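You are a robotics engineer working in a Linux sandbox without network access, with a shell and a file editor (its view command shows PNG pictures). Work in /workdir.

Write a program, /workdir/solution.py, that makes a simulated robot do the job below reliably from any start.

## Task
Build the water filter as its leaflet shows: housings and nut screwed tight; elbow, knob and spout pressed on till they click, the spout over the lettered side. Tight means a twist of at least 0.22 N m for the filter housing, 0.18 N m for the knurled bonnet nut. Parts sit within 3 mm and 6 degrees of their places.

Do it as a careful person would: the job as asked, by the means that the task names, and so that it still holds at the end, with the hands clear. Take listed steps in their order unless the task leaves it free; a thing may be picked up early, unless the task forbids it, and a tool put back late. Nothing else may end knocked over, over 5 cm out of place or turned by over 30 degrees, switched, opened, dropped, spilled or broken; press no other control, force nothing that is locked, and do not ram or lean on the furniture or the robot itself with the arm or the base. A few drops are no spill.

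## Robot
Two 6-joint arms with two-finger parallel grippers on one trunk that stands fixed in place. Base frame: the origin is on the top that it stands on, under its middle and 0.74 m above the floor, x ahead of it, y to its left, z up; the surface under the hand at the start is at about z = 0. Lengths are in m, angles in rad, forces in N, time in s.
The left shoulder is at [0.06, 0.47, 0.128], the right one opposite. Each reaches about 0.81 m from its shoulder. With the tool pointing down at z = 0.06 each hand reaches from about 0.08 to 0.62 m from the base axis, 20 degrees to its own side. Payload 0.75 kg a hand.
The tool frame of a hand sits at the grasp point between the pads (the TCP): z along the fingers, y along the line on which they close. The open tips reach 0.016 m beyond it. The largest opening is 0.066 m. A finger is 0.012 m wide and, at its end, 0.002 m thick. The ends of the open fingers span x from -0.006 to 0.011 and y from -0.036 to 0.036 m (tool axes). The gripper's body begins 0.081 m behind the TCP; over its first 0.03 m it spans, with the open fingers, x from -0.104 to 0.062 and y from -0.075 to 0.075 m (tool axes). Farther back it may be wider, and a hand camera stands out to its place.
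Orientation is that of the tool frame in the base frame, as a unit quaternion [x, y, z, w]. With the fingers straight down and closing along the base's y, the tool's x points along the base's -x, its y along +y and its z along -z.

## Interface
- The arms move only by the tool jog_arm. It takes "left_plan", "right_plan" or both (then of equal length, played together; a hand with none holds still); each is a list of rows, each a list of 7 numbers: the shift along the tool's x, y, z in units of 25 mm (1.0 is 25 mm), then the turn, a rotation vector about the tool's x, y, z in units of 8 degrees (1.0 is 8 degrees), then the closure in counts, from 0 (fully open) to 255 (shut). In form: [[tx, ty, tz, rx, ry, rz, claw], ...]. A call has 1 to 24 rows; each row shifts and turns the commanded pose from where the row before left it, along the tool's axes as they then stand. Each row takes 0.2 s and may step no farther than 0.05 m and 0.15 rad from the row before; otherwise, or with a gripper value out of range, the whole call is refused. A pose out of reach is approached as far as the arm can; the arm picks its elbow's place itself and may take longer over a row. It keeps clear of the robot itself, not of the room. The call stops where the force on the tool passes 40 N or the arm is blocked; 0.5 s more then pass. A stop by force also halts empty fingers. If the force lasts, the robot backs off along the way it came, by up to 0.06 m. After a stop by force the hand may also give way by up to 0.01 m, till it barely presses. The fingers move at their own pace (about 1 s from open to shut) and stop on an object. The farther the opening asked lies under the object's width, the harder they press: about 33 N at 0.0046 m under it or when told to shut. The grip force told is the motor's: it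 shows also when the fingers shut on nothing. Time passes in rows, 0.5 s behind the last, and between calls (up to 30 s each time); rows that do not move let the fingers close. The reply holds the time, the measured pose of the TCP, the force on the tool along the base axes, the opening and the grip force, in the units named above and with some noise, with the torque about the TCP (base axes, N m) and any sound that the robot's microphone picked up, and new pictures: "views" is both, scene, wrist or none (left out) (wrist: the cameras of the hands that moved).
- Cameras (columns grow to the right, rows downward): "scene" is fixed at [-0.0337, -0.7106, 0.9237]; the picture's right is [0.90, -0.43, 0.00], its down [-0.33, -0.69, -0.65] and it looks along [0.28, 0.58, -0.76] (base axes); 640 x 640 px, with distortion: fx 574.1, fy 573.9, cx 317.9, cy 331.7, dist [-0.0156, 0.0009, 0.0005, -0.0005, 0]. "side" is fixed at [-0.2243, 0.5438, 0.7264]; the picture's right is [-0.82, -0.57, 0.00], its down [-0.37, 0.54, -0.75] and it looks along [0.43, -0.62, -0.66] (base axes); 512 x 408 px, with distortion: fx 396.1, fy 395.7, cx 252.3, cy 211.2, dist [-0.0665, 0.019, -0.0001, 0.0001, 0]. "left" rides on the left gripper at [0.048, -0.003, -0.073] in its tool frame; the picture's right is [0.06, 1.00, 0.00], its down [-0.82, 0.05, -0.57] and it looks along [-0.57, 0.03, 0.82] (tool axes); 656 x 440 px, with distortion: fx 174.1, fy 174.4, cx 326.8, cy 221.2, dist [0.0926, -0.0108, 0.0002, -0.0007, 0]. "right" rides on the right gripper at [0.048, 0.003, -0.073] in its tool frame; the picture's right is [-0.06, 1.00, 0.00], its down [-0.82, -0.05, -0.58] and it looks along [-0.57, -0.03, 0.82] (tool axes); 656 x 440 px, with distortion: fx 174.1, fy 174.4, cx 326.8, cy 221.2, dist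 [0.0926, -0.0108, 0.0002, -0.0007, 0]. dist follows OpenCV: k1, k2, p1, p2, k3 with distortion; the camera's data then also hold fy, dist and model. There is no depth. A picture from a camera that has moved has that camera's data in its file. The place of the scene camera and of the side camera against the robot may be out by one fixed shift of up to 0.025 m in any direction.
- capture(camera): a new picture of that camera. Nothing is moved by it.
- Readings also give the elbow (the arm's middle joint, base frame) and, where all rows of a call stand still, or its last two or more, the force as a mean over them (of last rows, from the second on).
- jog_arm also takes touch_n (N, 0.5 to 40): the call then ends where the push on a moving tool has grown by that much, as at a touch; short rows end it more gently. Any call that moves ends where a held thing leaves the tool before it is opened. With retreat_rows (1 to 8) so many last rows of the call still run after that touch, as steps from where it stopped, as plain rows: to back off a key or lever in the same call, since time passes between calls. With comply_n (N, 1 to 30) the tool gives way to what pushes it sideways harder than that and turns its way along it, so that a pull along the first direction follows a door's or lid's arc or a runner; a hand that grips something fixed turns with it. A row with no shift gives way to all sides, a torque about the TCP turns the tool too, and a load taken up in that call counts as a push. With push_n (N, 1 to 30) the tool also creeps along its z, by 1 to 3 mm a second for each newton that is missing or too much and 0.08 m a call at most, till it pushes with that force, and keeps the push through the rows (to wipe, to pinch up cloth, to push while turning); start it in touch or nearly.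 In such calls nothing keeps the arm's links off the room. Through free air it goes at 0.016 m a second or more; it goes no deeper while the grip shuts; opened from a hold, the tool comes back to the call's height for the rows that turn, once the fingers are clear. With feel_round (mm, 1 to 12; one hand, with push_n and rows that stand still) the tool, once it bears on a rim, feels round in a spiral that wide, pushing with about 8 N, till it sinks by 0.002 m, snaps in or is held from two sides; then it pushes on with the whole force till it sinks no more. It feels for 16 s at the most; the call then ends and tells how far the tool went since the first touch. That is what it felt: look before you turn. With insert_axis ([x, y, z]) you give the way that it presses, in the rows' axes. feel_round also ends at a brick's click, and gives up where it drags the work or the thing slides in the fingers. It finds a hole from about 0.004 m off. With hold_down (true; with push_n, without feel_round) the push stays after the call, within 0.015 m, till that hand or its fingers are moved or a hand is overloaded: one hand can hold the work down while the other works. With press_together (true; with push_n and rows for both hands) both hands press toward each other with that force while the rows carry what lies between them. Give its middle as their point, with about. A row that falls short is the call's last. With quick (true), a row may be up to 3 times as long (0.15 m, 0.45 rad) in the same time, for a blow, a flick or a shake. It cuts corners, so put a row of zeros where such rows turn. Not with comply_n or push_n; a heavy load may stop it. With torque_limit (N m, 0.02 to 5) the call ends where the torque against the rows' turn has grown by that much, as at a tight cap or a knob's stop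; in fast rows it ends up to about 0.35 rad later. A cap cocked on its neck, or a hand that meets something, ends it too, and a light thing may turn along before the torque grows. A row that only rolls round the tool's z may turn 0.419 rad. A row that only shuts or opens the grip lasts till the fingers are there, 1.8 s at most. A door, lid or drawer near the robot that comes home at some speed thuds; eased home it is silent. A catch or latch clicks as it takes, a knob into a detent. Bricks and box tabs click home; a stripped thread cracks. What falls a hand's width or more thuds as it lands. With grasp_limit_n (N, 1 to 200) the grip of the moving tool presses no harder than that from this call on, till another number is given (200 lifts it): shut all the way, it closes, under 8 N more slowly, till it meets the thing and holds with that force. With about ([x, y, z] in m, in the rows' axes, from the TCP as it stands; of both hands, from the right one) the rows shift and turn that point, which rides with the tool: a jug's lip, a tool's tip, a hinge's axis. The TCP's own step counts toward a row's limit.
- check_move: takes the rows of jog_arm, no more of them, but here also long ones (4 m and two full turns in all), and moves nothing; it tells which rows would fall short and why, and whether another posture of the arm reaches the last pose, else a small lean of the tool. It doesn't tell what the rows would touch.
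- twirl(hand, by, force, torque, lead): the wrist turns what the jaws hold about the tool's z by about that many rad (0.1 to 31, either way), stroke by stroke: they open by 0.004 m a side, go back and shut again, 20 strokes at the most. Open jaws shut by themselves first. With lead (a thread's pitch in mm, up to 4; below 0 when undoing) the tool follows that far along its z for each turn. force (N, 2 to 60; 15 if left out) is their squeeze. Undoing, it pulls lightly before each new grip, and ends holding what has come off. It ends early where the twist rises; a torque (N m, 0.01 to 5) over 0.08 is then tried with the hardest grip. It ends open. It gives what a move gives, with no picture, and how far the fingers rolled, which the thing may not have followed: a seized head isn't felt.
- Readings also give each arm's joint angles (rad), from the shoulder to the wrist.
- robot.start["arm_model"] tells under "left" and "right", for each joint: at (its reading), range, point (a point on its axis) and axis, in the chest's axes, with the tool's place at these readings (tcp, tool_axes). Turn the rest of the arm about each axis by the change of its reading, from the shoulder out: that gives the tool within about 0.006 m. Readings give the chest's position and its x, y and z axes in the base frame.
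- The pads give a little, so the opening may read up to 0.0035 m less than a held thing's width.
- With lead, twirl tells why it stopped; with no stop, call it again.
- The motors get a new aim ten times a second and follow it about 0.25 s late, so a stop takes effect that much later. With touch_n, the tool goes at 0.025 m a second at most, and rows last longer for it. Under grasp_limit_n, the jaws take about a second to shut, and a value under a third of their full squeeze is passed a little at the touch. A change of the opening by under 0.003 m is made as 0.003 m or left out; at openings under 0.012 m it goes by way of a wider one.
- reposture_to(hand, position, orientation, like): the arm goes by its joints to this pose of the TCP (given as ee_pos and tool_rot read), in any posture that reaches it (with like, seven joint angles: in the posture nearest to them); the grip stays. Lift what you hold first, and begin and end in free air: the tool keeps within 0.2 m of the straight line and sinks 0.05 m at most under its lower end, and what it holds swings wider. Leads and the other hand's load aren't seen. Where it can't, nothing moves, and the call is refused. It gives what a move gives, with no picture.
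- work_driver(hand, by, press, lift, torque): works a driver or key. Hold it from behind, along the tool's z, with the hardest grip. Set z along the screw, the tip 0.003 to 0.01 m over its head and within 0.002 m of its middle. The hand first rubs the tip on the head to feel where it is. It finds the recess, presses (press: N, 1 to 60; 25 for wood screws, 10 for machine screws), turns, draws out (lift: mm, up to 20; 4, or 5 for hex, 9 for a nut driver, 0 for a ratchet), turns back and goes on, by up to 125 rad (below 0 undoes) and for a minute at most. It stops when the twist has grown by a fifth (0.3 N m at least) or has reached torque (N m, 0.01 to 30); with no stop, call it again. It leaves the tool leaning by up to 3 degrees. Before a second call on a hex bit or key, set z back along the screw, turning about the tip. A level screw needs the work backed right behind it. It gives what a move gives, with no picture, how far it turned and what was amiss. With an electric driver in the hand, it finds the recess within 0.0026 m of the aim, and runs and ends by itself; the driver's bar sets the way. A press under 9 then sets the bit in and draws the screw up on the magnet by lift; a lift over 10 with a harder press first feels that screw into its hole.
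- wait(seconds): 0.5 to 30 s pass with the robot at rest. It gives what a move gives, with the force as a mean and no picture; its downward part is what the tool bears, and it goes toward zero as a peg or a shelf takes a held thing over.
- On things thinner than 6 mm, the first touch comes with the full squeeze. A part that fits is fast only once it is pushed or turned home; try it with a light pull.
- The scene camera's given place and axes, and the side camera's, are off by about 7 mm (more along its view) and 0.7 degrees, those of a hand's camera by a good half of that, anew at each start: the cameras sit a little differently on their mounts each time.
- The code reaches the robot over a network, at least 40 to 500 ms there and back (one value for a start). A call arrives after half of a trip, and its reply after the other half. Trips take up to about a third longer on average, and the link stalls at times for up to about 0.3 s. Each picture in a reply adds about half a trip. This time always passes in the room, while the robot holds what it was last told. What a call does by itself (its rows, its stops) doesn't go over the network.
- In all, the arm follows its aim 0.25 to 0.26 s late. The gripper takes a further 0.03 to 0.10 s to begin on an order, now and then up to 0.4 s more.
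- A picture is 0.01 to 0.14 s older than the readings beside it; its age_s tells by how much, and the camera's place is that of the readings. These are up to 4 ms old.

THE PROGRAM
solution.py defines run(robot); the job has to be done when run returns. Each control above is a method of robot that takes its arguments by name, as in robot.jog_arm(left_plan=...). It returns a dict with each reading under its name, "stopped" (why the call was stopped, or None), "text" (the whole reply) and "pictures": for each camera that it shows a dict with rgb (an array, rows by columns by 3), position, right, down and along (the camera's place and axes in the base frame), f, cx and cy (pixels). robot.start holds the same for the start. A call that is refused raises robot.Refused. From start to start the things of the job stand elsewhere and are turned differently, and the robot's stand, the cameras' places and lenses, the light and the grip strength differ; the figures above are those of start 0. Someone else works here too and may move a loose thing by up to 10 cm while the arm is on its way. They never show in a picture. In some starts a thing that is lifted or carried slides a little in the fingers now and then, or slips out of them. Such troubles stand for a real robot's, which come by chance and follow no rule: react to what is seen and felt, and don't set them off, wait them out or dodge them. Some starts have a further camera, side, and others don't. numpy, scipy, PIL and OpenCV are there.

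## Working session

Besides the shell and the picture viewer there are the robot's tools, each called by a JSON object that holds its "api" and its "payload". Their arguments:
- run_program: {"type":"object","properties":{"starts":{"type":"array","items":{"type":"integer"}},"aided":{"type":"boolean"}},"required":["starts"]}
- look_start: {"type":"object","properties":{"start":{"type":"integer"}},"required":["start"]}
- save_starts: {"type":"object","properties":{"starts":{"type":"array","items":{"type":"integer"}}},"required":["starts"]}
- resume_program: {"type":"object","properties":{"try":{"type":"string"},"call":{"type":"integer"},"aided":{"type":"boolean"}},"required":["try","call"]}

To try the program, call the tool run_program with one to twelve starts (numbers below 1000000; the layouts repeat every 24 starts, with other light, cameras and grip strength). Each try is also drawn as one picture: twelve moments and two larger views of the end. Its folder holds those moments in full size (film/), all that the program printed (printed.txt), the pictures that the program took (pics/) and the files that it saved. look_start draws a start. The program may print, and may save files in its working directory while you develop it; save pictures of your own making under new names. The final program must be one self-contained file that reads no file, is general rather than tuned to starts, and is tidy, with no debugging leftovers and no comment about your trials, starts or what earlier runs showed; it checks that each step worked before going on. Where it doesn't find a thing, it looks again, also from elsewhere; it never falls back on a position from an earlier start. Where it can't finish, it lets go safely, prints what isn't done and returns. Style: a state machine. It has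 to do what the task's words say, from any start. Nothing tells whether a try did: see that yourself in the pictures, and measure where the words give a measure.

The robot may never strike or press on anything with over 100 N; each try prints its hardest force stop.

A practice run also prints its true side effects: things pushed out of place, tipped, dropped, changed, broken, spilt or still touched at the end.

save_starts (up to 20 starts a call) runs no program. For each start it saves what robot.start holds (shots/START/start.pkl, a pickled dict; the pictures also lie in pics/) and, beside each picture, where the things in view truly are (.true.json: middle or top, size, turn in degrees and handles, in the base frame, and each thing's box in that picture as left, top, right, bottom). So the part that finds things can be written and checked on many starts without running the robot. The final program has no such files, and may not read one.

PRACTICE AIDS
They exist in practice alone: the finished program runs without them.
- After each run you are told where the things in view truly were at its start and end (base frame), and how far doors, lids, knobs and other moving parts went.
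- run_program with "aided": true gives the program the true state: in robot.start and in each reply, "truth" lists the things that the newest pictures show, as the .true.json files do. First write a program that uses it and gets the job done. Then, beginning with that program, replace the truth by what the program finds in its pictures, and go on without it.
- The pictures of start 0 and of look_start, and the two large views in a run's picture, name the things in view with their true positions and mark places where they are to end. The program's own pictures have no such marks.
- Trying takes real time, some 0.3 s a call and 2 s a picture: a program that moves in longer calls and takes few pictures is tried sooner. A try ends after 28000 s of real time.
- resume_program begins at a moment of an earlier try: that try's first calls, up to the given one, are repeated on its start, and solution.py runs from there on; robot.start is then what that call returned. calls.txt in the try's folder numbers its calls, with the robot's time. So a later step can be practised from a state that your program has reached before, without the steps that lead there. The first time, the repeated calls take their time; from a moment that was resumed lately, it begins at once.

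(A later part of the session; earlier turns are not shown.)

```bash
cd /workdir && ls && wc -l src/*.py dev/*.py && cat build.py && cat src/a_geometry.py src/b_shapes.py
```

```text
build.py
dev
pics
runs
shots
solution.py
src
start0
view
    80 src/a_geometry.py
   249 src/b_shapes.py
   219 src/c_vision.py
   186 src/d_arm.py
    77 src/e_calibration.py
    85 src/f_room.py
   452 src/h_job.py
     1 dev/_resume.py
    38 dev/_x.py
    22 dev/bias.py
    49 dev/c1.py
     9 dev/c2.py
    28 dev/c3.py
    18 dev/cam0.py
     9 dev/ed.py
    88 dev/ef.py
    12 dev/hold.py
    77 dev/hooks.py
    11 dev/j1.py
    32 dev/k1.py
    34 dev/kin.py
    14 dev/lag.py
    24 dev/lag2.py
    26 dev/lag3.py
    34 dev/lib.py
     9 dev/m1.py
    30 dev/m2.py
    10 dev/mont.py
    21 dev/prof.py
     5 dev/res.py
    11 dev/sn.py
    28 dev/stat.py
     9 dev/t1.py
    23 dev/t2.py
    33 dev/t3.py
     7 dev/t4.py
     5 dev/t5.py
    19 dev/ut.py
    11 dev/v1.py
    15 dev/v2.py
    16 dev/v3.py
    39 dev/x0.py
    71 dev/x1.py
  2236 total
"""python build.py [final | dev [extra.py]]: joins src/*.py into solution.py; lines ending in #D are for development only."""
import sys,glob,re
def text(dev):
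    t='\n\n'.join(open(f).read().strip('\n')+'\n' for f in sorted(glob.glob('/workdir/src/?_*.py')))
    if not dev: t=''.join(l for l in t.splitlines(True) if not l.rstrip().endswith('#D'))
    return t
if __name__=='__main__':
    dev=sys.argv[1]!='final';t=text(dev)
    if dev: t+='\n\n'+open('/workdir/dev/hooks.py').read()+''.join('\n'+open(f).read() for f in sys.argv[2:])
    open('/workdir/solution.py','w').write(t);compile(t,'solution.py','exec');print(len(t.splitlines()),'lines')
"""Builds the water filter of the leaflet with two arms and their hand cameras.

The arms' readings are first calibrated against the filter base. Each part is then
found by matching its model to the pictures, picked, measured in the fingers, set
in, fastened and looked at again. The class Job at the end is the state machine.
Poses are 4 x 4 matrices in the base frame; lengths are metres unless marked MM.
"""
import copy
from dataclasses import dataclass

import cv2
import numpy as np
from scipy.optimize import least_squares
from scipy.spatial.transform import Rotation

# ---------------------------------------------------------------- geometry

MM = 0.001
DEG = np.pi / 180
X, Y, Z = np.eye(3)


def turn(vector):
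    """The rotation matrix of a rotation vector."""
    return cv2.Rodrigues(np.asarray(vector, float))[0]


def pose(at=(0, 0, 0), axes=np.eye(3)):
    result = np.eye(4)
    result[:3, :3], result[:3, 3] = axes, at
    return result


def spun(angle):
    return pose(axes=turn(Z * angle))


def inverse(place):
    return pose(-place[:3, 3] @ place[:3, :3], place[:3, :3].T)


def carry(place, points):
    return points @ place[:3, :3].T + place[:3, 3]


def raised(place, height):
    return pose(Z * height) @ place


def from_twist(twist):
    return pose(twist[:3], turn(twist[3:]))


def to_twist(place):
    return np.r_[place[:3, 3], Rotation.from_matrix(place[:3, :3]).as_rotvec()]


def norm(vectors):
    return np.linalg.norm(vectors, axis=-1)


def unit(vectors):
    return vectors / (norm(vectors)[..., None] + 1e-12)


def wrap(angle):
    return (angle + np.pi) % (2 * np.pi) - np.pi


def heading(place):
    return np.arctan2(place[1, 0], place[0, 0])


def tilt(place):
    return np.arccos(np.clip(place[2, 2], -1, 1))


def pointing(yaw, lean=0.0):
    """Tool axes with the fingers down; a lean below 0 lowers the camera's side."""
    return turn(Z * yaw) @ turn(Y * (np.pi + lean))
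# ------------------------------------------------------------------ shapes
# A solid gives its outline (points, tangents as long as the points lie apart,
# outward normals), tells what it hides from an eye and how far points are from it.


class Lathe:
    """A body of revolution, by its (radius, height) corners in MM from the bottom up."""

    def __init__(self, corners, colour=None, at=(0, 0, 0), axes=np.eye(3), rims=True):
        self.corners = np.array(corners, float) * MM
        self.colour, self.place = colour, pose(np.array(at) * MM, axes)
        self.sides = np.diff(self.corners, axis=0)
        self.faces = unit(self.sides[:, ::-1] * [1, -1])
        between = unit(np.vstack([self.faces[:1], self.faces]) + np.vstack([self.faces, self.faces[-1:]]))
        between[0] += (0, 1)
        self.rims = [self.circle(corner, normal) for corner, normal in zip(self.corners, between)
                     if rims and corner[0] > 0]
        self.hull = np.vstack([self.circle(corner, X)[0] for corner in self.corners])
        self.skin = np.hstack([self.circle(corner + side / 2, face)[:, ::2]
                               for corner, side, face in zip(self.corners, self.sides, self.faces)])

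    @staticmethod
    def circle(corner, normal):
        count = 2 * int(np.clip(corner[0] / MM, 6, 20))
        angles = np.arange(count) * 2 * np.pi / count
        out = np.c_[np.cos(angles), np.sin(angles), 0 * angles]
        return np.array([out * corner[0] + Z * corner[1], np.cross(Z, out) * corner[0] * angles[1],
                         out * normal[0] + Z * normal[1]])

    def outline(self, eye):
        lines = [np.zeros((3, 0, 3))] + self.rims
        for corner, side, face in zip(self.corners, self.sides, self.faces):
            grazing = (corner @ face - eye[2] * face[1]) / (face[0] * norm(eye[:2]) + 1e-12)
            if face[0] < 0.9 or abs(grazing) > 0.95:
                continue
            count = int(np.clip(norm(side) / (4 * MM), 1, 12))
            along = corner + (np.arange(count)[:, None] + 0.5) / count * side
            flat = np.array(np.broadcast_arrays(along, side / count, face))
            for sign in (-1, 1):
                angle = np.arctan2(eye[1], eye[0]) + sign * np.arccos(grazing)
                lines.append(flat @ [[np.cos(angle), np.sin(angle), 0], Z])
        return np.hstack(lines)

    def hides(self, points, eye):
        (x, y, z), (dx, dy, dz) = points.T, (eye - points).T
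        hidden = np.zeros(len(points), bool)
        with np.errstate(all="ignore"):
            for (r0, z0), (r1, z1) in zip(self.corners, self.corners[1:]):
                if z0 == z1:
                    t = (z0 - z) / dz
                    r = np.hypot(x + t * dx, y + t * dy)
                    hidden |= (t > 0) & (t < 1) & ((r - r0) * (r - r1) < 0)
                    continue
                slope = (r1 - r0) / (z1 - z0)
                r, dr = r0 + slope * (z - z0), slope * dz
                a, b = dx * dx + dy * dy - dr * dr, x * dx + y * dy - r * dr
                root = np.sqrt(b * b - a * (x * x + y * y - r * r))
                for t in ((-b - root) / a, (-b + root) / a):
                    hidden |= (t > 0) & (t < 1) & ((z + t * dz - z0) * (z + t * dz - z1) < 0)
        return hidden

    def distance(self, points):
        (radius, top), bottom = self.corners.max(0), self.corners[:, 1].min()
        return outside(np.c_[norm(points[:, :2]) - radius,
                             np.maximum(points[:, 2] - top, bottom - points[:, 2])])


class Slab:
    """A plate with rounded corners: length, width, corner radius, bottom and top in MM."""

    def __init__(self, length, width, corner, bottom, top, colour=None, at=(0, 0, 0), axes=np.eye(3)):
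        self.half = np.array([length, width, top - bottom]) * MM / 2
        self.colour = colour
        self.place = pose(np.array(at) * MM, axes) @ pose(Z * (top + bottom) * MM / 2)
        rim, corner = [], corner * MM
        for side in range(4):
            out, along, _ = turn(Z * side * np.pi / 2).T
            depth, span = self.half[side % 2], self.half[1 - side % 2] - corner
            steps, step = np.linspace(-span, span, int(span / (3.5 * MM)) + 2, retstep=True)
            rim += [(out * depth + along * s, along * step, out + Z) for s in steps]
            for angle in np.array([22.5, 45, 67.5]) * DEG:
                normal = turn(Z * angle) @ out
                rim.append((out * (depth - corner) + along * span + normal * corner,
                            np.cross(Z, normal) * corner * 0.4, normal + Z))
        self.rims = np.tile(np.array(rim).transpose(1, 0, 2), (1, 2, 1))
        self.rims[0, :, 2] = np.repeat([self.half[2], -self.half[2]], len(rim))
        self.hull = self.rims[0]
        spots = [(u, v, 1) for u in np.linspace(-0.9, 0.9, 12) for v in (-0.75, 0.75)]
        self.skin = np.array(np.broadcast_arrays(spots * self.half, X, Z))

    def outline(self, eye):
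        return self.rims

    def hides(self, points, eye):
        with np.errstate(all="ignore"):
            a, b = (-self.half - points) / (eye - points), (self.half - points) / (eye - points)
        return np.maximum(np.minimum(a, b).max(1), 0) < np.minimum(np.maximum(a, b).min(1), 1)

    def distance(self, points):
        return outside(abs(points) - self.half)


class Wires:
    """Edges that hide nothing, by points on them and the tangents there."""

    def __init__(self, points, tangents):
        self.colour, self.place, self.hull = None, pose(), points
        self.skin = np.array(np.broadcast_arrays(points, tangents, Z))

    def outline(self, eye):
        return self.skin

    def hides(self, points, eye):
        return np.zeros(len(points), bool)


def outside(excess):
    """The signed distance from a box, given how far points lie beyond its sides."""
    return norm(np.maximum(excess, 0)) + np.minimum(excess.max(1), 0)


def wire(start, end):
    count = int(norm(end - start) / 3.5)
    return Wires(np.linspace(start, end, count + 2)[1:-1] * MM, (end - start) / count * MM)


def rod(radius, bottom, top, colour=None, **placing):
    return Lathe([(0, bottom), (radius, bottom), (radius, top), (0, top)], colour, **placing)


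def face(radius, bore, height, colour=None):
    return Lathe([(radius, height), (bore, height)], colour)


class Shape:
    """Solids joined into one thing. Its z is its axis, its origin the middle of its foot."""

    def __init__(self, *solids):
        self.solids = solids
        self.hull = np.vstack([carry(s.place, np.vstack([s.hull, s.skin[0]])) for s in solids])
        self.middle = (self.hull.min(0) + self.hull.max(0)) / 2
        self.radius = norm(self.hull - self.middle).max()

    def hides(self, points, eye):
        hidden = np.zeros(len(points), bool)
        for solid in self.solids:
            back = inverse(solid.place)
            hidden |= solid.hides(carry(back, points), carry(back, eye))
        return hidden

    def distance(self, points):
        return np.min([s.distance(carry(inverse(s.place), points)) for s in self.solids], axis=0)

    def gather(self, solids, lines, eye):
        """Joins lines of the solids; gives points, tangents and which of them the eye sees."""
        points = np.vstack([carry(s.place, line[0]) for s, line in zip(solids, lines)])
        tangents, normals = np.hstack([line[1:] @ s.place[:3, :3].T for s, line in zip(solids, lines)])
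        return points, tangents, ~self.hides(points + normals * 0.3 * MM, eye)

    def outline(self, eye):
        lines = [s.outline(carry(inverse(s.place), eye)) for s in self.solids]
        points, tangents, seen = self.gather(self.solids, lines, eye)
        return points[seen], tangents[seen]

    def patches(self, eye):
        """Points of known colour that the eye sees, with their colours' names."""
        points, _, seen = self.gather(self.solids, [s.skin for s in self.solids], eye)
        colours = np.concatenate([[s.colour or ""] * s.skin.shape[1] for s in self.solids])
        seen &= colours != ""
        return points[seen], colours[seen]


def socket(x, radius, bore, top, colour=None):
    return Lathe([(radius, 30), (radius, top), (bore, top), (0, top)], colour, at=(x, 0, 0))


def boss(x):
    return Lathe([(23, 30), (23, 44), (5.1, 44), (5.1, 56), (0, 56)], at=(x, 0, 0))


def cartridge(colour):
    cap = [(6.8, 0), (17, 0), (17, 6), (6.8, 6)]
    return Shape(Lathe(cap, "blue"), Lathe([(16.5, 6), (16.5, 30), (16.5, 55), (16.5, 79)], colour, rims=False),
                 Lathe(cap, "blue", at=(0, 0, 79)))


def gooseneck():
    """The spout's tube: up from the sleeve, then over toward -y and down again."""
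    angles = np.linspace(0, np.pi, 7)
    bends = np.vstack([(0, 0, 37), np.c_[0 * angles, 26 * np.cos(angles) - 26, 98.5 + 26 * np.sin(angles)],
                       (0, -52, 86)])
    for start, step in zip(bends, np.diff(bends, axis=0)):
        yield Lathe([(5, 0), (5, norm(step))], at=start, rims=False,
                    axes=turn(X * np.arctan2(-step[1], step[2])))


INLET, SEDIMENT, CARBON, TAP, OUTLET = -134, -76, 9, 74, 130    # MM along the base
FINGER_EDGES = np.array([[(7.6, 34.66, 17.0), (15.9, 52.78, -24.3)], [(5.6, 32.82, 16.8), (-5.2, 33.13, 13.0)],
                         [(-2.15, 33.08, 14.5), (-22.4, 38.75, -40.65)]])
OPEN_FINGERS = Shape(*[wire(*ends * [1, side, 1]) for ends in FINGER_EDGES for side in (-1, 1)])
SHAPES = {
    "robot": Shape(rod(55, 0, 120), rod(45, 120, 800, at=(-10, 0, 0)),
                   *[rod(radius, 0, top, at=(60, y, 0)) for y in (-470, 470) for radius, top in ((105, 15), (70, 160))]),
    "leaflet": Shape(Slab(300, 450, 2, -20, 0, at=(456, -410, 141), axes=turn(Y * -70 * DEG))),
    "base": Shape(Slab(310, 90, 10.5, 3, 30, "pale"), boss(SEDIMENT), boss(CARBON), socket(INLET, 11, 6.55, 54),
                  socket(TAP, 11.5, 7.9, 52), socket(OUTLET, 10.5, 6.7, 46)),
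    "rack": Shape(Slab(230, 84, 4, 0, 22, "brown")),
    "check valve": Shape(Lathe([(0, 0), (5.6, 0), (5.6, 8.5), (3.4, 12), (0, 12)], "green")),
    "elbow": Shape(rod(5.8, 0, 11, "grey"), Lathe([(0, 11), (8.6, 11), (8.6, 33.5), (7.2, 35), (0, 35)], "grey"),
                   rod(7, 0, 21, "grey", at=(0, 0, 26), axes=turn(Y * -90 * DEG)),
                   rod(5.2, 21, 24, "blue", at=(0, 0, 26), axes=turn(Y * -90 * DEG))),
    "gasket": Shape(Lathe([(24.5, 0), (29, 0), (29, 5), (24.5, 5), (24.5, 0)], "red")),
    "sediment cartridge": cartridge("pale"),
    "carbon cartridge": cartridge("black"),
    "stopper": Shape(rod(5.5, 0, 9, "grey"), rod(12.6, 9, 12, "grey"), Lathe([(6.8, 12), (5.9, 22), (0, 22)], "grey")),
    "housing": Shape(Lathe([(28, 0), (27.7, 111), (0, 116)], "glass"), Lathe([(18.3, 116), (16.2, 130), (0, 130)], "blue")),
    "valve core": Shape(rod(7.5, 0, 22.5, "brass", rims=False), face(7.5, 3.1, 22.5, "brass"),
                        rod(3.1, 22.5, 45, "brass", rims=False), face(2.4, 0, 46)),
    "bonnet nut": Shape(Lathe([(12.5, 0), (16.5, 0), (16.5, 13), (3.9, 13), (0, 13)])),
    "knob": Shape(Lathe([(3.4, 0), (9, 0), (9, 10), (14.4, 10), (14.4, 20), (12, 23), (0, 23)], "blue")),
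    "collar": Shape(Lathe([(12.5, 0), (18, 0), (15, 16), (11.3, 16), (12.5, 0)])),
    "spout": Shape(rod(5.8, 0, 14), rod(15, 14, 17), rod(7, 17, 37), *gooseneck()),
}


class Thing:
    """Something on the table; its place is None while it is not known."""

    def __init__(self, kind, place=None):
        self.kind, self.shape, self.place = kind, SHAPES[kind], place

    def middle(self):
        return carry(self.place, self.shape.middle)

    def hides(self, points, eye):
        hidden = np.zeros(len(points), bool)
        near = norm(np.cross(unit(points - eye), self.middle() - eye)) < self.shape.radius
        if near.any():
            back = inverse(self.place)
            hidden[near] = self.shape.hides(carry(back, points[near]), carry(back, eye))
        return hidden


def finger_corners(gap, side):
    """Corners round one finger and its slide, in the tool's axes."""
    corners = [(x, gap / 2 / MM + y, z) for xs, ys, z in
               (((-5, 7), (0, 2), 16), ((-27, 23), (6, 35), -56), ((-18, 21), (8, 38), -81))
               for x in xs for y in ys]
    return np.array(corners) * [1, side, 1] * MM
```

```bash
cd /workdir && cat src/c_vision.py src/d_arm.py
```

```text
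# ------------------------------------------------------------------ vision

EDGE_NOISE = 0.5                                           # pixels
VIEW_NOISE = np.array([0.3 * MM] * 3 + [0.0015] * 3)       # what calibration leaves in a camera's pose


def ramp(value, low, high):
    return np.clip((value - low) / (high - low), 0, 1)


def colour_map(rgb, colour):
    """How much each pixel has the named colour, from 0 to 1."""
    red, green, blue = cv2.split(cv2.GaussianBlur(rgb.astype(np.float32), (0, 0), 0.8))

    def over(a, b):
        return (a - b) / (a + b + 20)

    warmth = over(red, blue)
    return {
        "blue": lambda: ramp(-warmth, 0.12, 0.28),
        "glass": lambda: ramp(-warmth, -0.05, 0.08),
        "red": lambda: ramp(over(red, green), 0.2, 0.35),
        "green": lambda: ramp(over(green, np.maximum(red, blue)), 0.02, 0.14),
        "brass": lambda: ramp(over(green, blue), 0.2, 0.4),
        "brown": lambda: ramp(over(red, green), 0.08, 0.16),
        "pale": lambda: ramp(warmth, 0.2, 0.08) * ramp(green, 50, 90),
        "grey": lambda: ramp(abs(warmth + 0.04), 0.2, 0.1) * ramp(green, 200, 150),
        "black": lambda: ramp(green, 90, 50),
    }[colour]()


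class View:
    """One picture of a hand camera, with the readings that place it."""

    def __init__(self, picture, arm):
        self.arm, self.joints, self.gap, self.rgb = arm, arm.joints, arm.gap, picture["rgb"]
        left, _, right = np.linalg.svd(np.c_[picture["right"], picture["down"], picture["along"]])
        self.mount = inverse(arm.forward(arm.joints)) @ pose(picture["position"], left @ right)
        self.focus = np.array([picture["f"], picture.get("fy", picture["f"])])
        self.centre = np.array([picture["cx"], picture["cy"]])
        self.distortion = picture.get("dist", [0] * 5)
        lab = cv2.cvtColor(self.rgb.astype(np.float32) / 255, cv2.COLOR_RGB2Lab)
        self.lab = cv2.GaussianBlur(lab * np.float32([1, 1.5, 1.5]), (0, 0), 0.6)
        self.free = self.beside_fingers()
        self.maps = {}

    def tool(self):
        return self.arm.tool(self.joints)

    def camera_in_tool(self):
        error = self.arm.errors[6:12]
        return pose(self.mount[:3, 3] + error[:3], turn(error[3:]) @ self.mount[:3, :3])

    def camera(self):
        return self.tool() @ self.camera_in_tool()

    def pixels(self, points):
        """Where points given in the camera's axes lie in the picture."""
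        depth = np.maximum(points[..., 2], 1e-4)
        a, b = points[..., 0] / depth, points[..., 1] / depth
        k1, k2, p1, p2, k3 = self.distortion
        square = np.minimum(a * a + b * b, 5)
        gain = 1 + square * (k1 + square * (k2 + square * k3)) + np.clip(2 * (p1 * b + p2 * a), -0.1, 0.1)
        return np.stack([a * gain + p2 * square, b * gain + p1 * square], -1) * self.focus + self.centre

    def beside_fingers(self):
        covered = np.zeros(self.rgb.shape[:2], np.uint8)
        for side in (-1, 1):
            corners = carry(inverse(self.camera_in_tool()), finger_corners(self.gap, side))
            for piece in (corners[:8], corners[4:]):
                pixels = np.clip(self.pixels(piece), -2000, 2000).round().astype(np.int32)
                cv2.fillConvexPoly(covered, cv2.convexHull(pixels), 1)
        return 1 - cv2.dilate(covered, np.ones((7, 7))).astype(np.float32)

    def edge_map(self, blur):
        """The direction of the edges as (cos, sin) of twice its angle, shorter where they are faint."""
        if blur not in self.maps:
            smooth = cv2.GaussianBlur(self.lab, (0, 0), 0.6)
            gx, gy = cv2.Sobel(smooth, -1, 1, 0) / 8, cv2.Sobel(smooth, -1, 0, 1) / 8
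            xx, xy, yy = (gx * gx).sum(2), (gx * gy).sum(2), (gy * gy).sum(2)
            weight = self.free / (xx + yy + 6)
            self.maps[blur] = cv2.GaussianBlur(np.dstack([(xx - yy) * weight, 2 * xy * weight, self.free]),
                                               (0, 0), blur)
        return self.maps[blur]

    def colour_map(self, colour):
        if colour not in self.maps:
            self.maps[colour] = colour_map(self.rgb, colour) * self.free
        return self.maps[colour]

    def nearest_edges(self, pixels, normals, reach):
        """How far along each normal the likeliest edge lies, and how strong it is."""
        steps = np.arange(-reach - 1, reach + 1.01, 0.5)
        lines = pixels[:, None] + steps[:, None] * normals[:, None]
        across = (normals[:, ::-1] * [1, -1])[:, None]
        profile = sum(sample(self.lab, lines + s * across, cv2.INTER_CUBIC) for s in (-1, 0, 1)) / 3
        slope = norm(profile[:, 2:] - profile[:, :-2])
        before, here, after, steps = slope[:, :-2], slope[:, 1:-1], slope[:, 2:], steps[2:-2]
        strength = here * ((here >= before) & (here > after) & (here > 0.8))
        offsets = steps + np.clip((before - after) / np.minimum(before - 2 * here + after, -1e-6), -1, 1) / 4
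        best = (strength / (strength + 4) * np.exp(-2 * (steps / reach) ** 2)).argmax(1)
        rows = np.arange(len(best))
        return offsets[rows, best], strength[rows, best]


def sample(image, pixels, method=cv2.INTER_LINEAR):
    return cv2.remap(image, pixels.astype(np.float32), None, method)


def unhidden(points, place, eye, others):
    points = carry(place, points)
    points = points + unit(eye - points) * 1.5 * MM
    seen = np.ones(len(points), bool)
    for other in others:
        seen &= ~other.hides(points, eye)
    return seen


def trace(view, shape, place, others):
    """The outline as the view should show it: points, their pixels, normals and weights."""
    camera = view.camera()
    points, tangents = shape.outline(carry(inverse(place), camera[:3, 3]))
    seen = unhidden(points, place, camera[:3, 3], others)
    points, tangents, into = points[seen], tangents[seen], inverse(camera) @ place
    pixels = view.pixels(carry(into, points))
    along = (view.pixels(carry(into, points + tangents / 100)) - pixels) * 100
    return points, pixels, unit(along)[:, ::-1] * [-1, 1], np.minimum(norm(along) / 3, 1)


def match(view, shape, place, shifts, others=(), blur=1.0):
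    """For each shift of the place: sums of edge match, its weight, colour match and its weight."""
    camera = view.camera()
    into, moves = inverse(camera) @ place, (shifts @ camera[:3, :3])[:, None].astype(np.float32)
    sums = np.zeros((4, len(shifts)))
    points, _, normals, weights = trace(view, shape, place, others)
    if len(points):
        found = sample(view.edge_map(blur), view.pixels(carry(into, points).astype(np.float32) + moves))
        nx, ny = normals.T
        sums[0] = found[..., 0] @ (weights * (nx * nx - ny * ny)) + found[..., 1] @ (weights * 2 * nx * ny)
        sums[1] = found[..., 2] @ weights
    points, colours = shape.patches(carry(inverse(place), camera[:3, 3]))
    seen = unhidden(points, place, camera[:3, 3], others)
    for colour in set(colours[seen]):
        pixels = view.pixels(carry(into, points[seen & (colours == colour)]).astype(np.float32) + moves)
        sums[2] += sample(view.colour_map(colour), pixels).sum(1)
        sums[3] += sample(view.free, pixels).sum(1)
    return sums


def likeness(views, shape, place, shifts=np.zeros((1, 3)), others=(), blur=1.0):
    """How well the pictures show the shape at each shift of the place, from 0 to 1."""
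    edges, length, colour, area = sum(match(view, shape, place, shifts, others, blur) for view in views)
    if not any(solid.colour for solid in shape.solids):
        return edges / (length + 5)
    return edges / (length + 5) * (0.2 + 0.8 * colour / (area + 1))


def evidence(view, shape, place, frame, others, reach):
    """What a view tells of a twist of the shape in the frame: information matrix and vector."""
    points, pixels, normals, weights = trace(view, shape, place, others)
    if not len(points):
        return np.zeros((6, 6)), np.zeros(6)
    offsets, strength = view.nearest_edges(pixels, normals, reach)
    weights = weights * sample(view.free, pixels[None])[0] * strength / (strength + 3)
    weights = weights / (1 + (offsets / (0.3 * reach)) ** 2) / EDGE_NOISE ** 2
    into, points = inverse(view.camera()) @ frame, carry(inverse(frame) @ place, points)
    slopes = np.array([((view.pixels(carry(into @ from_twist(step), points)) - pixels) * normals).sum(1)
                       for step in np.eye(6) * 1e-5]) / 1e-5
    information, pull = (slopes * weights) @ slopes.T, slopes @ (weights * offsets)
    eye = inverse(into)[:3, 3]
    lever = np.eye(6)
    lever[:3, 3:] = np.cross(eye, np.eye(3)).T
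    noise = (lever * VIEW_NOISE ** 2) @ lever.T
    depth = (points.mean(0) - eye) * 0.2 / max(norm(pixels - pixels.mean(0)).mean(), 1)    # blur alters sizes
    noise[:3, :3] += np.outer(depth, depth)
    damping = np.linalg.inv(np.eye(6) + information @ noise)
    return damping @ information, damping @ pull


def fit(views, shape, place, slack, others=(), frame=None, start=None, reaches=(4, 3, 2, 2, 2)):
    """Moves the shape onto the pictures' edges; gives its place and the information on it.

    slack is how far it is expected to lie from the given place, in MM and degrees
    along the axes of the frame. The search begins at start, if that is given.
    """
    frame = pose(place[:3, 3]) if frame is None else frame
    local, prior = inverse(frame) @ place, np.diag((np.array(slack) * np.repeat([MM, DEG], 3)) ** -2.0)
    moved = frame if start is None else start @ inverse(local)
    for reach in reaches:
        parts = [evidence(view, shape, moved @ local, moved, others, reach) for view in views]
        information = sum(part[0] for part in parts)
        pull = sum(part[1] for part in parts) - prior @ to_twist(inverse(frame) @ moved)
        moved = moved @ from_twist(np.linalg.solve(information + prior, pull))
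    return from_twist(to_twist(moved @ local)), information


def sketch(view, shape, place):
    """The shape's outline drawn onto the edges that this view shows, so that the thing can be known again."""
    points, pixels, normals, weights = trace(view, shape, place, ())
    offsets, strength = view.nearest_edges(pixels, normals, 4)
    into = inverse(view.camera()) @ place
    across = np.c_[normals, 0 * offsets] * carry(into, points)[:, 2:] / view.focus[0]
    weights = weights * sample(view.free, pixels[None])[0] * ramp(strength, 1, 5)
    return Shape(Wires(points + (across * offsets[:, None]) @ into[:3, :3],
                       (np.cross(Z, across) * 3 * weights[:, None]) @ into[:3, :3]))


def grid(span, step, first=X, second=Y):
    steps = np.arange(-round(span / step), round(span / step) + 1) * step
    return (steps[:, None, None] * first + steps[:, None] * second).reshape(-1, 3)


def slide(views, shape, places, shifts, others=(), blur=1.0):
    """The best shift of each of the places, as (likeness, place), best first."""
    found = []
    for place in places:
        scores = likeness(views, shape, place, shifts, others, blur)
        found.append((scores.max(), pose(shifts[scores.argmax()]) @ place))
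    return sorted(found, key=lambda item: -item[0])
# -------------------------------------------------------------------- arms

UPPER_ARM, FOREARM, HAND = np.array([0.05955, 0, 0.3]), 0.3, 0.19973
STRETCH = 0.597                                            # the farthest the wrist is sent from the shoulder
LOWEST = np.array([-3.0, -1.75, 0.25, -1.5, -1.8, -3.02])
HIGHEST = np.array([3.0, 1.2, 3.03, 1.5, 2.17, 3.02])
STEERING = np.array([0.25, 0, 0, 1, 1, 0])                 # each joint's share in small sideways steps
LEARNING = np.array([0.3, 0.4, 0.4, 0.2, 0.25, 0.25])      # how much of a joint's miss goes into the next aim
STIFFNESS = np.array([120, 265, 260, 100, 100, 20])        # N m per rad
ERROR_SPREAD = np.array([25, 20, 20, 45, 40, 60, 3, 3, 7, 7, 7, 7, 3, 3, 2, 4, 4, 4]) * 0.001
OPENING = 0.066
FINGERTIP = 0.016
PINCH = np.array([0.002, 0, 0.013])                        # where the pads bear, in the tool's axes


class Trouble(Exception):
    """A step did not go as planned."""


class Dropped(Trouble):
    """The part is no longer in the fingers."""


class Arm:
    """One arm: its kinematics, the errors of its readings and its moves."""

    def __init__(self, robot, name):
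        self.robot, self.name = robot, name
        self.side = 1 if name == "left" else -1
        self.shoulder = np.array([0.06, 0.47 * self.side, 0.128])
        self.errors = np.zeros(18)    # joint offsets, twist of the camera's mount, twist of the stand
        self.read(robot.start)
        self.aim = raised(self.forward(self.joints), 6.5 * MM)    # the commanded pose, under which the arm hangs
        if norm(to_twist(inverse(self.aim) @ pose(axes=pointing(0)))[3:]) < 3 * DEG:
            self.aim[:3, :3] = pointing(0)
        self.trim = np.zeros(6)       # what the last moves have shown the aim to lack
        self.claw = 0.0
        self.heard = ""

    def read(self, reply):
        axes = Rotation.from_quat(reply[self.name + "_tool_rot"]).as_matrix()
        self.joints = self.backward(pose(reply[self.name + "_ee_pos"], axes))
        self.gap = reply[self.name + "_finger_gap"]
        self.squeeze = reply[self.name + "_finger_force"]
        self.force = np.array(reply[self.name + "_wrist_force"])
        self.torque = np.array(reply[self.name + "_wrist_torque"])

    def links(self, joints):
        """Elbow, wrist and tool pose for these joint angles, as the readings have them."""
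        axes = turn(Z * joints[0]) @ turn(Y * joints[1])
        elbow = self.shoulder + axes @ UPPER_ARM
        axes = axes @ turn(Y * joints[2])
        wrist = elbow + axes[:, 2] * FOREARM
        axes = axes @ turn(Z * joints[3]) @ turn(Y * joints[4]) @ turn(Z * joints[5])
        return elbow, wrist, pose(wrist + axes[:, 2] * HAND, axes)

    def forward(self, joints):
        return self.links(joints)[2]

    def backward(self, tool):
        """The joint angles of a tool pose, as the readings have it."""
        wrist = tool[:3, 3] - tool[:3, 2] * HAND - self.shoulder
        upper, crook = norm(UPPER_ARM), np.arctan2(UPPER_ARM[0], UPPER_ARM[2])
        bend = np.arccos(np.clip((wrist @ wrist - upper ** 2 - FOREARM ** 2) / (2 * upper * FOREARM), -1, 1))
        waist = np.arctan2(wrist[1], wrist[0])
        lift = (np.arctan2(norm(wrist[:2]), wrist[2]) - crook
                - np.arctan2(FOREARM * np.sin(bend), upper + FOREARM * np.cos(bend)))
        rest = (turn(Z * waist) @ turn(Y * (lift + bend + crook))).T @ tool[:3, :3]
        sign = 1 if rest[0, 2] >= 0 else -1
        return np.array([waist, lift, bend + crook, np.arctan2(sign * rest[1, 2], sign * rest[0, 2]),
                         sign * np.arccos(np.clip(rest[2, 2], -1, 1)),
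                         np.arctan2(sign * rest[2, 1], -sign * rest[2, 0])])

    def tool(self, joints=None):
        """Where the tool truly is at these readings."""
        joints = self.joints if joints is None else joints
        return from_twist(self.errors[12:]) @ self.forward(joints + self.errors[:6])

    def overreach(self, tool):
        return norm(tool[:3, 3] - tool[:3, 2] * HAND - self.shoulder) - STRETCH

    def joints_for(self, tool):
        joints = self.backward(inverse(from_twist(self.errors[12:])) @ tool) - self.errors[:6]
        joints[5] = wrap(joints[5])
        return joints

    def reaches(self, tool):
        joints = self.joints_for(tool)
        return self.overreach(tool) <= 0 and (joints >= LOWEST).all() and (joints <= HIGHEST).all()

    def nearest(self, tool):
        """Joint angles for the pose; where it is out of reach, for one nearer the shoulder."""
        inward = unit((self.shoulder - tool[:3, 3]) * [1, 1, 0])
        for _ in range(30):
            if self.overreach(tool) <= 0:
                break
            tool = pose(inward * (self.overreach(tool) + 0.2 * MM)) @ tool
        return np.clip(self.joints_for(tool), LOWEST, HIGHEST)

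    def line(self, start, end, step):
        """Joint angles along the straight way between two tool poses."""
        twist = to_twist(inverse(start) @ end)
        count = int(max(norm(twist[:3]) / step, norm(twist[3:]) / 0.1)) + 1
        return [self.nearest(start @ from_twist(twist * (k + 1) / count)) for k in range(count)]

    def between(self, start, end):
        """Joint angles from one posture to another, a row's length apart."""
        count = 1
        while True:
            way = list(np.linspace(start, end, count + 1))
            tools = [self.forward(joints) for joints in way]
            steps = np.array([to_twist(inverse(a) @ b) for a, b in zip(tools, tools[1:])])
            excess = max(norm(steps[:, :3]).max() / 0.03, norm(steps[:, 3:]).max() / 0.115)
            if excess <= 1:
                return way[1:]
            count = max(count + 1, int(count * excess))

    def send(self, aims, rest=0, look=False, **options):
        """Plays tool poses as rows. Gives the view if it looks, else why it stopped."""
        aims = list(aims) + [aims[-1] if aims else self.aim] * rest
        while aims:
            batch, aims = aims[:24], aims[24:]
            rows = [(to_twist(inverse(a) @ b) / np.repeat([0.025, 8 * DEG], 3)).tolist() + [self.claw]
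                    for a, b in zip([self.aim] + batch, batch)]
            if look and not aims:
                options["views"] = "wrist"
            reply = self.robot.jog_arm(**{self.name + "_plan": rows}, **options)
            self.aim = batch[-1]
            self.absorb(reply)
            if reply["stopped"]:
                if "left the tool" in reply["stopped"]:
                    raise Dropped("it left the fingers")
                raise Trouble(reply["stopped"])
        return View(reply["pictures"][self.name], self) if look else None

    def absorb(self, reply):
        self.read(reply)
        self.heard += reply.get("heard") or ""
        if reply["stopped"] or "out of reach" in reply["text"]:
            self.aim = self.forward(self.joints)

    def levers(self, joints, point):
        """How a point of the tool moves with each joint."""
        places = np.array([carry(self.tool(joints + step), point) for step in np.eye(7, 6) * 1e-5])
        return (places[:6] - places[6]).T / 1e-5

    def softness(self, joints):
        """How far each joint sags under the arm's weight, and how far friction holds it back."""
        elbow, wrist, tool = self.links(joints)
        outward = turn(Z * joints[0])[:, 0]
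        elbow, wrist, hand = (np.array([elbow, wrist, (wrist + tool[:3, 3]) / 2]) - self.shoulder) @ outward
        load = 0.3 * elbow + 0.2 * wrist + 0.5 * hand
        return (np.array([0, 47 * load, 22 * (hand - elbow), 0, 60 * (hand - wrist), 0]) * 0.001,
                np.array([2, 2 + 32 * abs(load), 7.2, 2, 3.8, 2.5]) * 0.001)

    def follow(self, way, push=0, **options):
        """Goes through joint angles, aiming ahead by sag, friction and a downward push in N."""
        aims, at = [], self.joints
        for joints in way:
            moving = np.sign(joints - at) * (abs(joints - at) > 0.0003)
            sag, friction = self.softness(joints)
            windup = self.levers(joints, Z * FINGERTIP)[2] * push / STIFFNESS if push else 0
            aims.append(joints - sag + moving * friction - windup + self.trim)
            at = joints
        aims = self.between(self.backward(self.aim), aims[0]) + aims[1:]
        view = self.send([self.forward(joints) for joints in aims], **options)
        if not push:
            self.trim = np.clip(self.trim + LEARNING * np.clip(at - self.joints, -0.015, 0.015), -0.025, 0.025)
        return view

    def move(self, tool, step=8 * MM, **options):
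        return self.follow(self.line(self.tool(), tool, step), **options)

    def nudge(self, point, aside, depths, start=None, **options):
        """Takes a point of the tool through these depths, steering it by the wrist, whose joints stick least."""
        tool = self.forward(self.joints if start is None else start)
        way = [self.backward(raised(tool, -depth)) for depth in depths]
        steering = STEERING * (np.linalg.pinv(self.levers(way[-1], point)[:2] * STEERING) @ aside)
        return self.follow([joints + steering for joints in way], **options)

    def set_opening(self, gap):
        """The opening that the fingers take during the next move."""
        self.claw = float(np.clip(255 * (1 - gap / OPENING), 0, 255))

    def look(self):
        return self.send([], rest=1, look=True)
```

```bash
cd /workdir && cat src/e_calibration.py src/f_room.py
```

```text
# ------------------------------------------------------------- calibration


class Sighting:
    """Where one view has the base or its own fingers, in the camera's axes, and how surely."""

    def __init__(self, view, shape, place, slack):
        place, information = fit([view], shape, place, slack, frame=place, reaches=(9, 7, 5, 4, 3, 2, 2))
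        values, vectors = np.linalg.eigh((information + information.T) / 2)
        self.view, self.shape, self.sureness = view, shape, (vectors * np.sqrt(abs(values))).T
        self.seen = inverse(view.camera()) @ place
        in_sight = match(view, shape, place, np.zeros((1, 3)))[1, 0]
        self.score = likeness([view], shape, place)[0] * min(in_sight / (100 if shape is SHAPES["base"] else 1), 1)

    def misfit(self, base):
        place = self.view.tool() if self.shape is OPEN_FINGERS else base
        return self.sureness @ to_twist(inverse(self.view.camera() @ self.seen) @ place)


def best_sighting(view, shape, guesses, shifts, slack):
    """The likeliest sighting near the guessed places, as a list that is empty if none convinces."""
    tries = [Sighting(view, shape, place, slack) for _, place in slide([view], shape, guesses, shifts, blur=2.0)[:3]]
    best = max(tries, key=lambda sighting: sighting.score)
    return [best] if best.score > 0.33 else []


def sight_base(view, base, doubt):
    """Looks for the base near its expected place; a doubt of 2 suits an arm not yet calibrated."""
    steps = range(-doubt, doubt + 1)
    guesses = [raised(base, up * 0.011) @ spun(about * 4 * DEG) for up in steps for about in steps]
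    return best_sighting(view, SHAPES["base"], guesses, grid(0.005 + 0.02 * doubt, 5 * MM), (30, 30, 20, 4, 4, 8))


def sight_fingers(views):
    """The open fingers stand out in the median of a camera's pictures."""
    view = copy.copy(views[0])
    view.lab, view.free, view.maps = np.median([v.lab for v in views], axis=0), np.ones_like(view.free), {}
    tool = view.tool()
    return best_sighting(view, OPEN_FINGERS, [tool @ pose(Z * z * MM) for z in range(-15, 16, 5)],
                         grid(10 * MM, MM, tool[:3, 0], tool[:3, 1]), (5, 5, 8, 1, 1, 1))


def adjust(arms, sightings, base):
    """Sets the arms' errors so that all sightings agree; gives the place of the base."""

    def placed(values):
        for arm, errors in zip(arms, values[3:].reshape(len(arms), -1)):
            arm.errors = errors * ERROR_SPREAD
        return pose([values[0], values[1], 0]) @ spun(values[2])

    def misfits(values):
        place = placed(values)
        each = [sighting.misfit(place) for sighting in sightings]
        return np.concatenate([values[:3] - start[:3], values[3:]] + [e / (1 + e @ e / 16) ** 0.35 for e in each])

    start = np.concatenate([base[:2, 3], [heading(base)]] + [arm.errors / ERROR_SPREAD for arm in arms])
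    return placed(least_squares(misfits, start, x_scale="jac", max_nfev=20, ftol=1e-4).x)


def calibrate(arms, views, base):
    """Finds the errors of both arms from their views, in rounds that search ever closer."""
    fingers = [s for arm in arms for s in sight_fingers([view for view in views if view.arm is arm])]
    base, best = adjust(arms, fingers, base), {}
    for doubt in (2, 1, 0):
        for view in views:
            view.free, view.maps = view.beside_fingers(), {}
            if view not in best or doubt == 0:
                best.update({view: sighting for sighting in sight_base(view, base, doubt)})
        if doubt == 2:
            best = {s.view: s for arm in arms
                    for s in sorted((s for s in best.values() if s.view.arm is arm), key=lambda s: -s.score)[:4]}
        base = adjust(arms, fingers + list(best.values()), base)
        note("chi", np.round([norm(s.misfit(base)) for s in fingers + list(best.values())], 1))  #D
        best = {view: sighting for view, sighting in best.items() if norm(sighting.misfit(base)) < 7}
    if any(sum(view.arm is arm for view in best) < 3 for arm in arms):
        raise Trouble("the base is not seen clearly enough")
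    return adjust(arms, fingers + list(best.values()), base)
# ------------------------------------------------------------------- room

HAND_BOXES = ((-25, 25, 75, -105, -81), (-104, -50, 22, -140, -92), (-50, 30, 28, -190, -105),
              (25, 62, 17, -110, -66))    # rail, far camera, motor, near camera: x, half y and z in MM
ROOMY = 0.025


def hand_points(gap):
    """Points all over the hand, in the tool's axes."""
    points = []
    for side in (-1, 1):
        corners = finger_corners(gap, side)
        for level in np.vstack([np.linspace(corners[:4], corners[4:8], 8), corners[None, 8:]]):
            points += [level, (level + level[[1, 3, 0, 2]]) / 2]
    for x0, x1, y, z0, z1 in HAND_BOXES:
        lines = [np.linspace(a, b, int((b - a) / 18) + 2) for a, b in ((x0, x1), (-y, y), (z0, z1))]
        points.append(np.stack(np.meshgrid(*lines), -1).reshape(-1, 3) * MM)
    return np.vstack(points)


def arm_points(arm, joints, on_tool):
    """The points that ride on the tool, then eight along the middle of the forearm."""
    elbow, wrist, _ = arm.links(joints)
    return np.vstack([carry(arm.tool(joints), on_tool), np.linspace(elbow, wrist, 8)])


class Room:
    """What is known to stand on the table, and ways for the arms that keep clear of it."""

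    def __init__(self, arms, things):
        self.arms, self.things = arms, things
        self.floor = 0.14    # till the table is surveyed, things this tall may stand anywhere

    def around(self, *left_out):
        return [thing for thing in self.things if thing.place is not None and thing not in left_out]

    def clearance(self, arm, way, gap, left_out=(), load=None, alone=False):
        """For each posture of the way, how far hand, load and forearm stay from everything."""
        on_tool = hand_points(gap)
        spare = 8 * MM * ramp(on_tool[:, 2], -0.03, FINGERTIP)    # fingertips are meant to come close
        if load is not None:
            on_tool, spare = np.vstack([on_tool, load]), np.r_[spare, np.zeros(len(load))]
        points = np.vstack([arm_points(arm, joints, on_tool) for joints in way])
        free = np.minimum(points[:, 2] - self.floor, 0.1)
        for thing in self.around(*left_out):
            near = norm(points - thing.middle()) < thing.shape.radius + 0.07
            if near.any():
                free[near] = np.minimum(free[near], thing.shape.distance(carry(inverse(thing.place), points[near])))
        for other in self.arms:
            if other is not arm and not alone:
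                free = np.minimum(free, norm(points - carry(other.tool(), Z * -0.1)) - 0.14)
        return (free.reshape(len(way), -1) + np.r_[spare, [-0.04] * 8]).min(1)

    def routes(self, arm, goal):
        """Ways to a posture by their corners: the straight one, higher ones, then roundabout ones."""
        start, end = arm.tool(), arm.tool(goal)
        yield [goal]
        for aside in (0, 0.25, -0.25):
            for extra in (0, 0.03, 0.06, 0.1, 0.15):
                level = max(start[2, 3], end[2, 3]) + extra
                up = arm.line(start, raised(start, level - start[2, 3]), 0.03)
                down = arm.line(end, raised(end, level - end[2, 3]), 0.03)[::-1]
                over = [up[-1] * (1 - u) + down[0] * u + [aside, 0, 0, 0, 0, 0] for u in (0.25, 0.75)]
                yield up + over + down + [goal]

    def travel(self, arm, goal, left_out=(), load=None, **options):
        """Takes the arm to a posture by the first way that is clear."""
        gap = arm.gap if load is not None else max(arm.gap, OPENING * (1 - arm.claw / 255))
        ends = self.clearance(arm, [arm.joints, goal], gap, left_out, load) - 2 * MM
        best_margin, best = -np.inf, None
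        for corners in self.routes(arm, goal):
            way = [q for a, b in zip([arm.joints] + corners, corners) if norm(b - a) > 1e-3 for q in arm.between(a, b)]
            way = way or [goal]
            gone = np.cumsum(norm(np.diff([arm.joints] + way, axis=0))) * 0.04
            wanted = np.minimum(ROOMY, np.minimum(ends[0] + gone, ends[1] + gone[-1] - gone))
            free = self.clearance(arm, way, gap, left_out, load)
            margin = (free - wanted).min() + min(free.min() - min(ends.min(), 8 * MM), 0) * 10
            if margin > best_margin + MM:
                best_margin, best = margin, way
            if margin >= -3 * MM:
                break
        note("travel", len(best), "margin", round(best_margin / MM), "ends", np.round(ends / MM))  #D
        if best_margin < -0.09:
            raise Trouble("there is no clear way")
        return arm.follow(best, **options)
```

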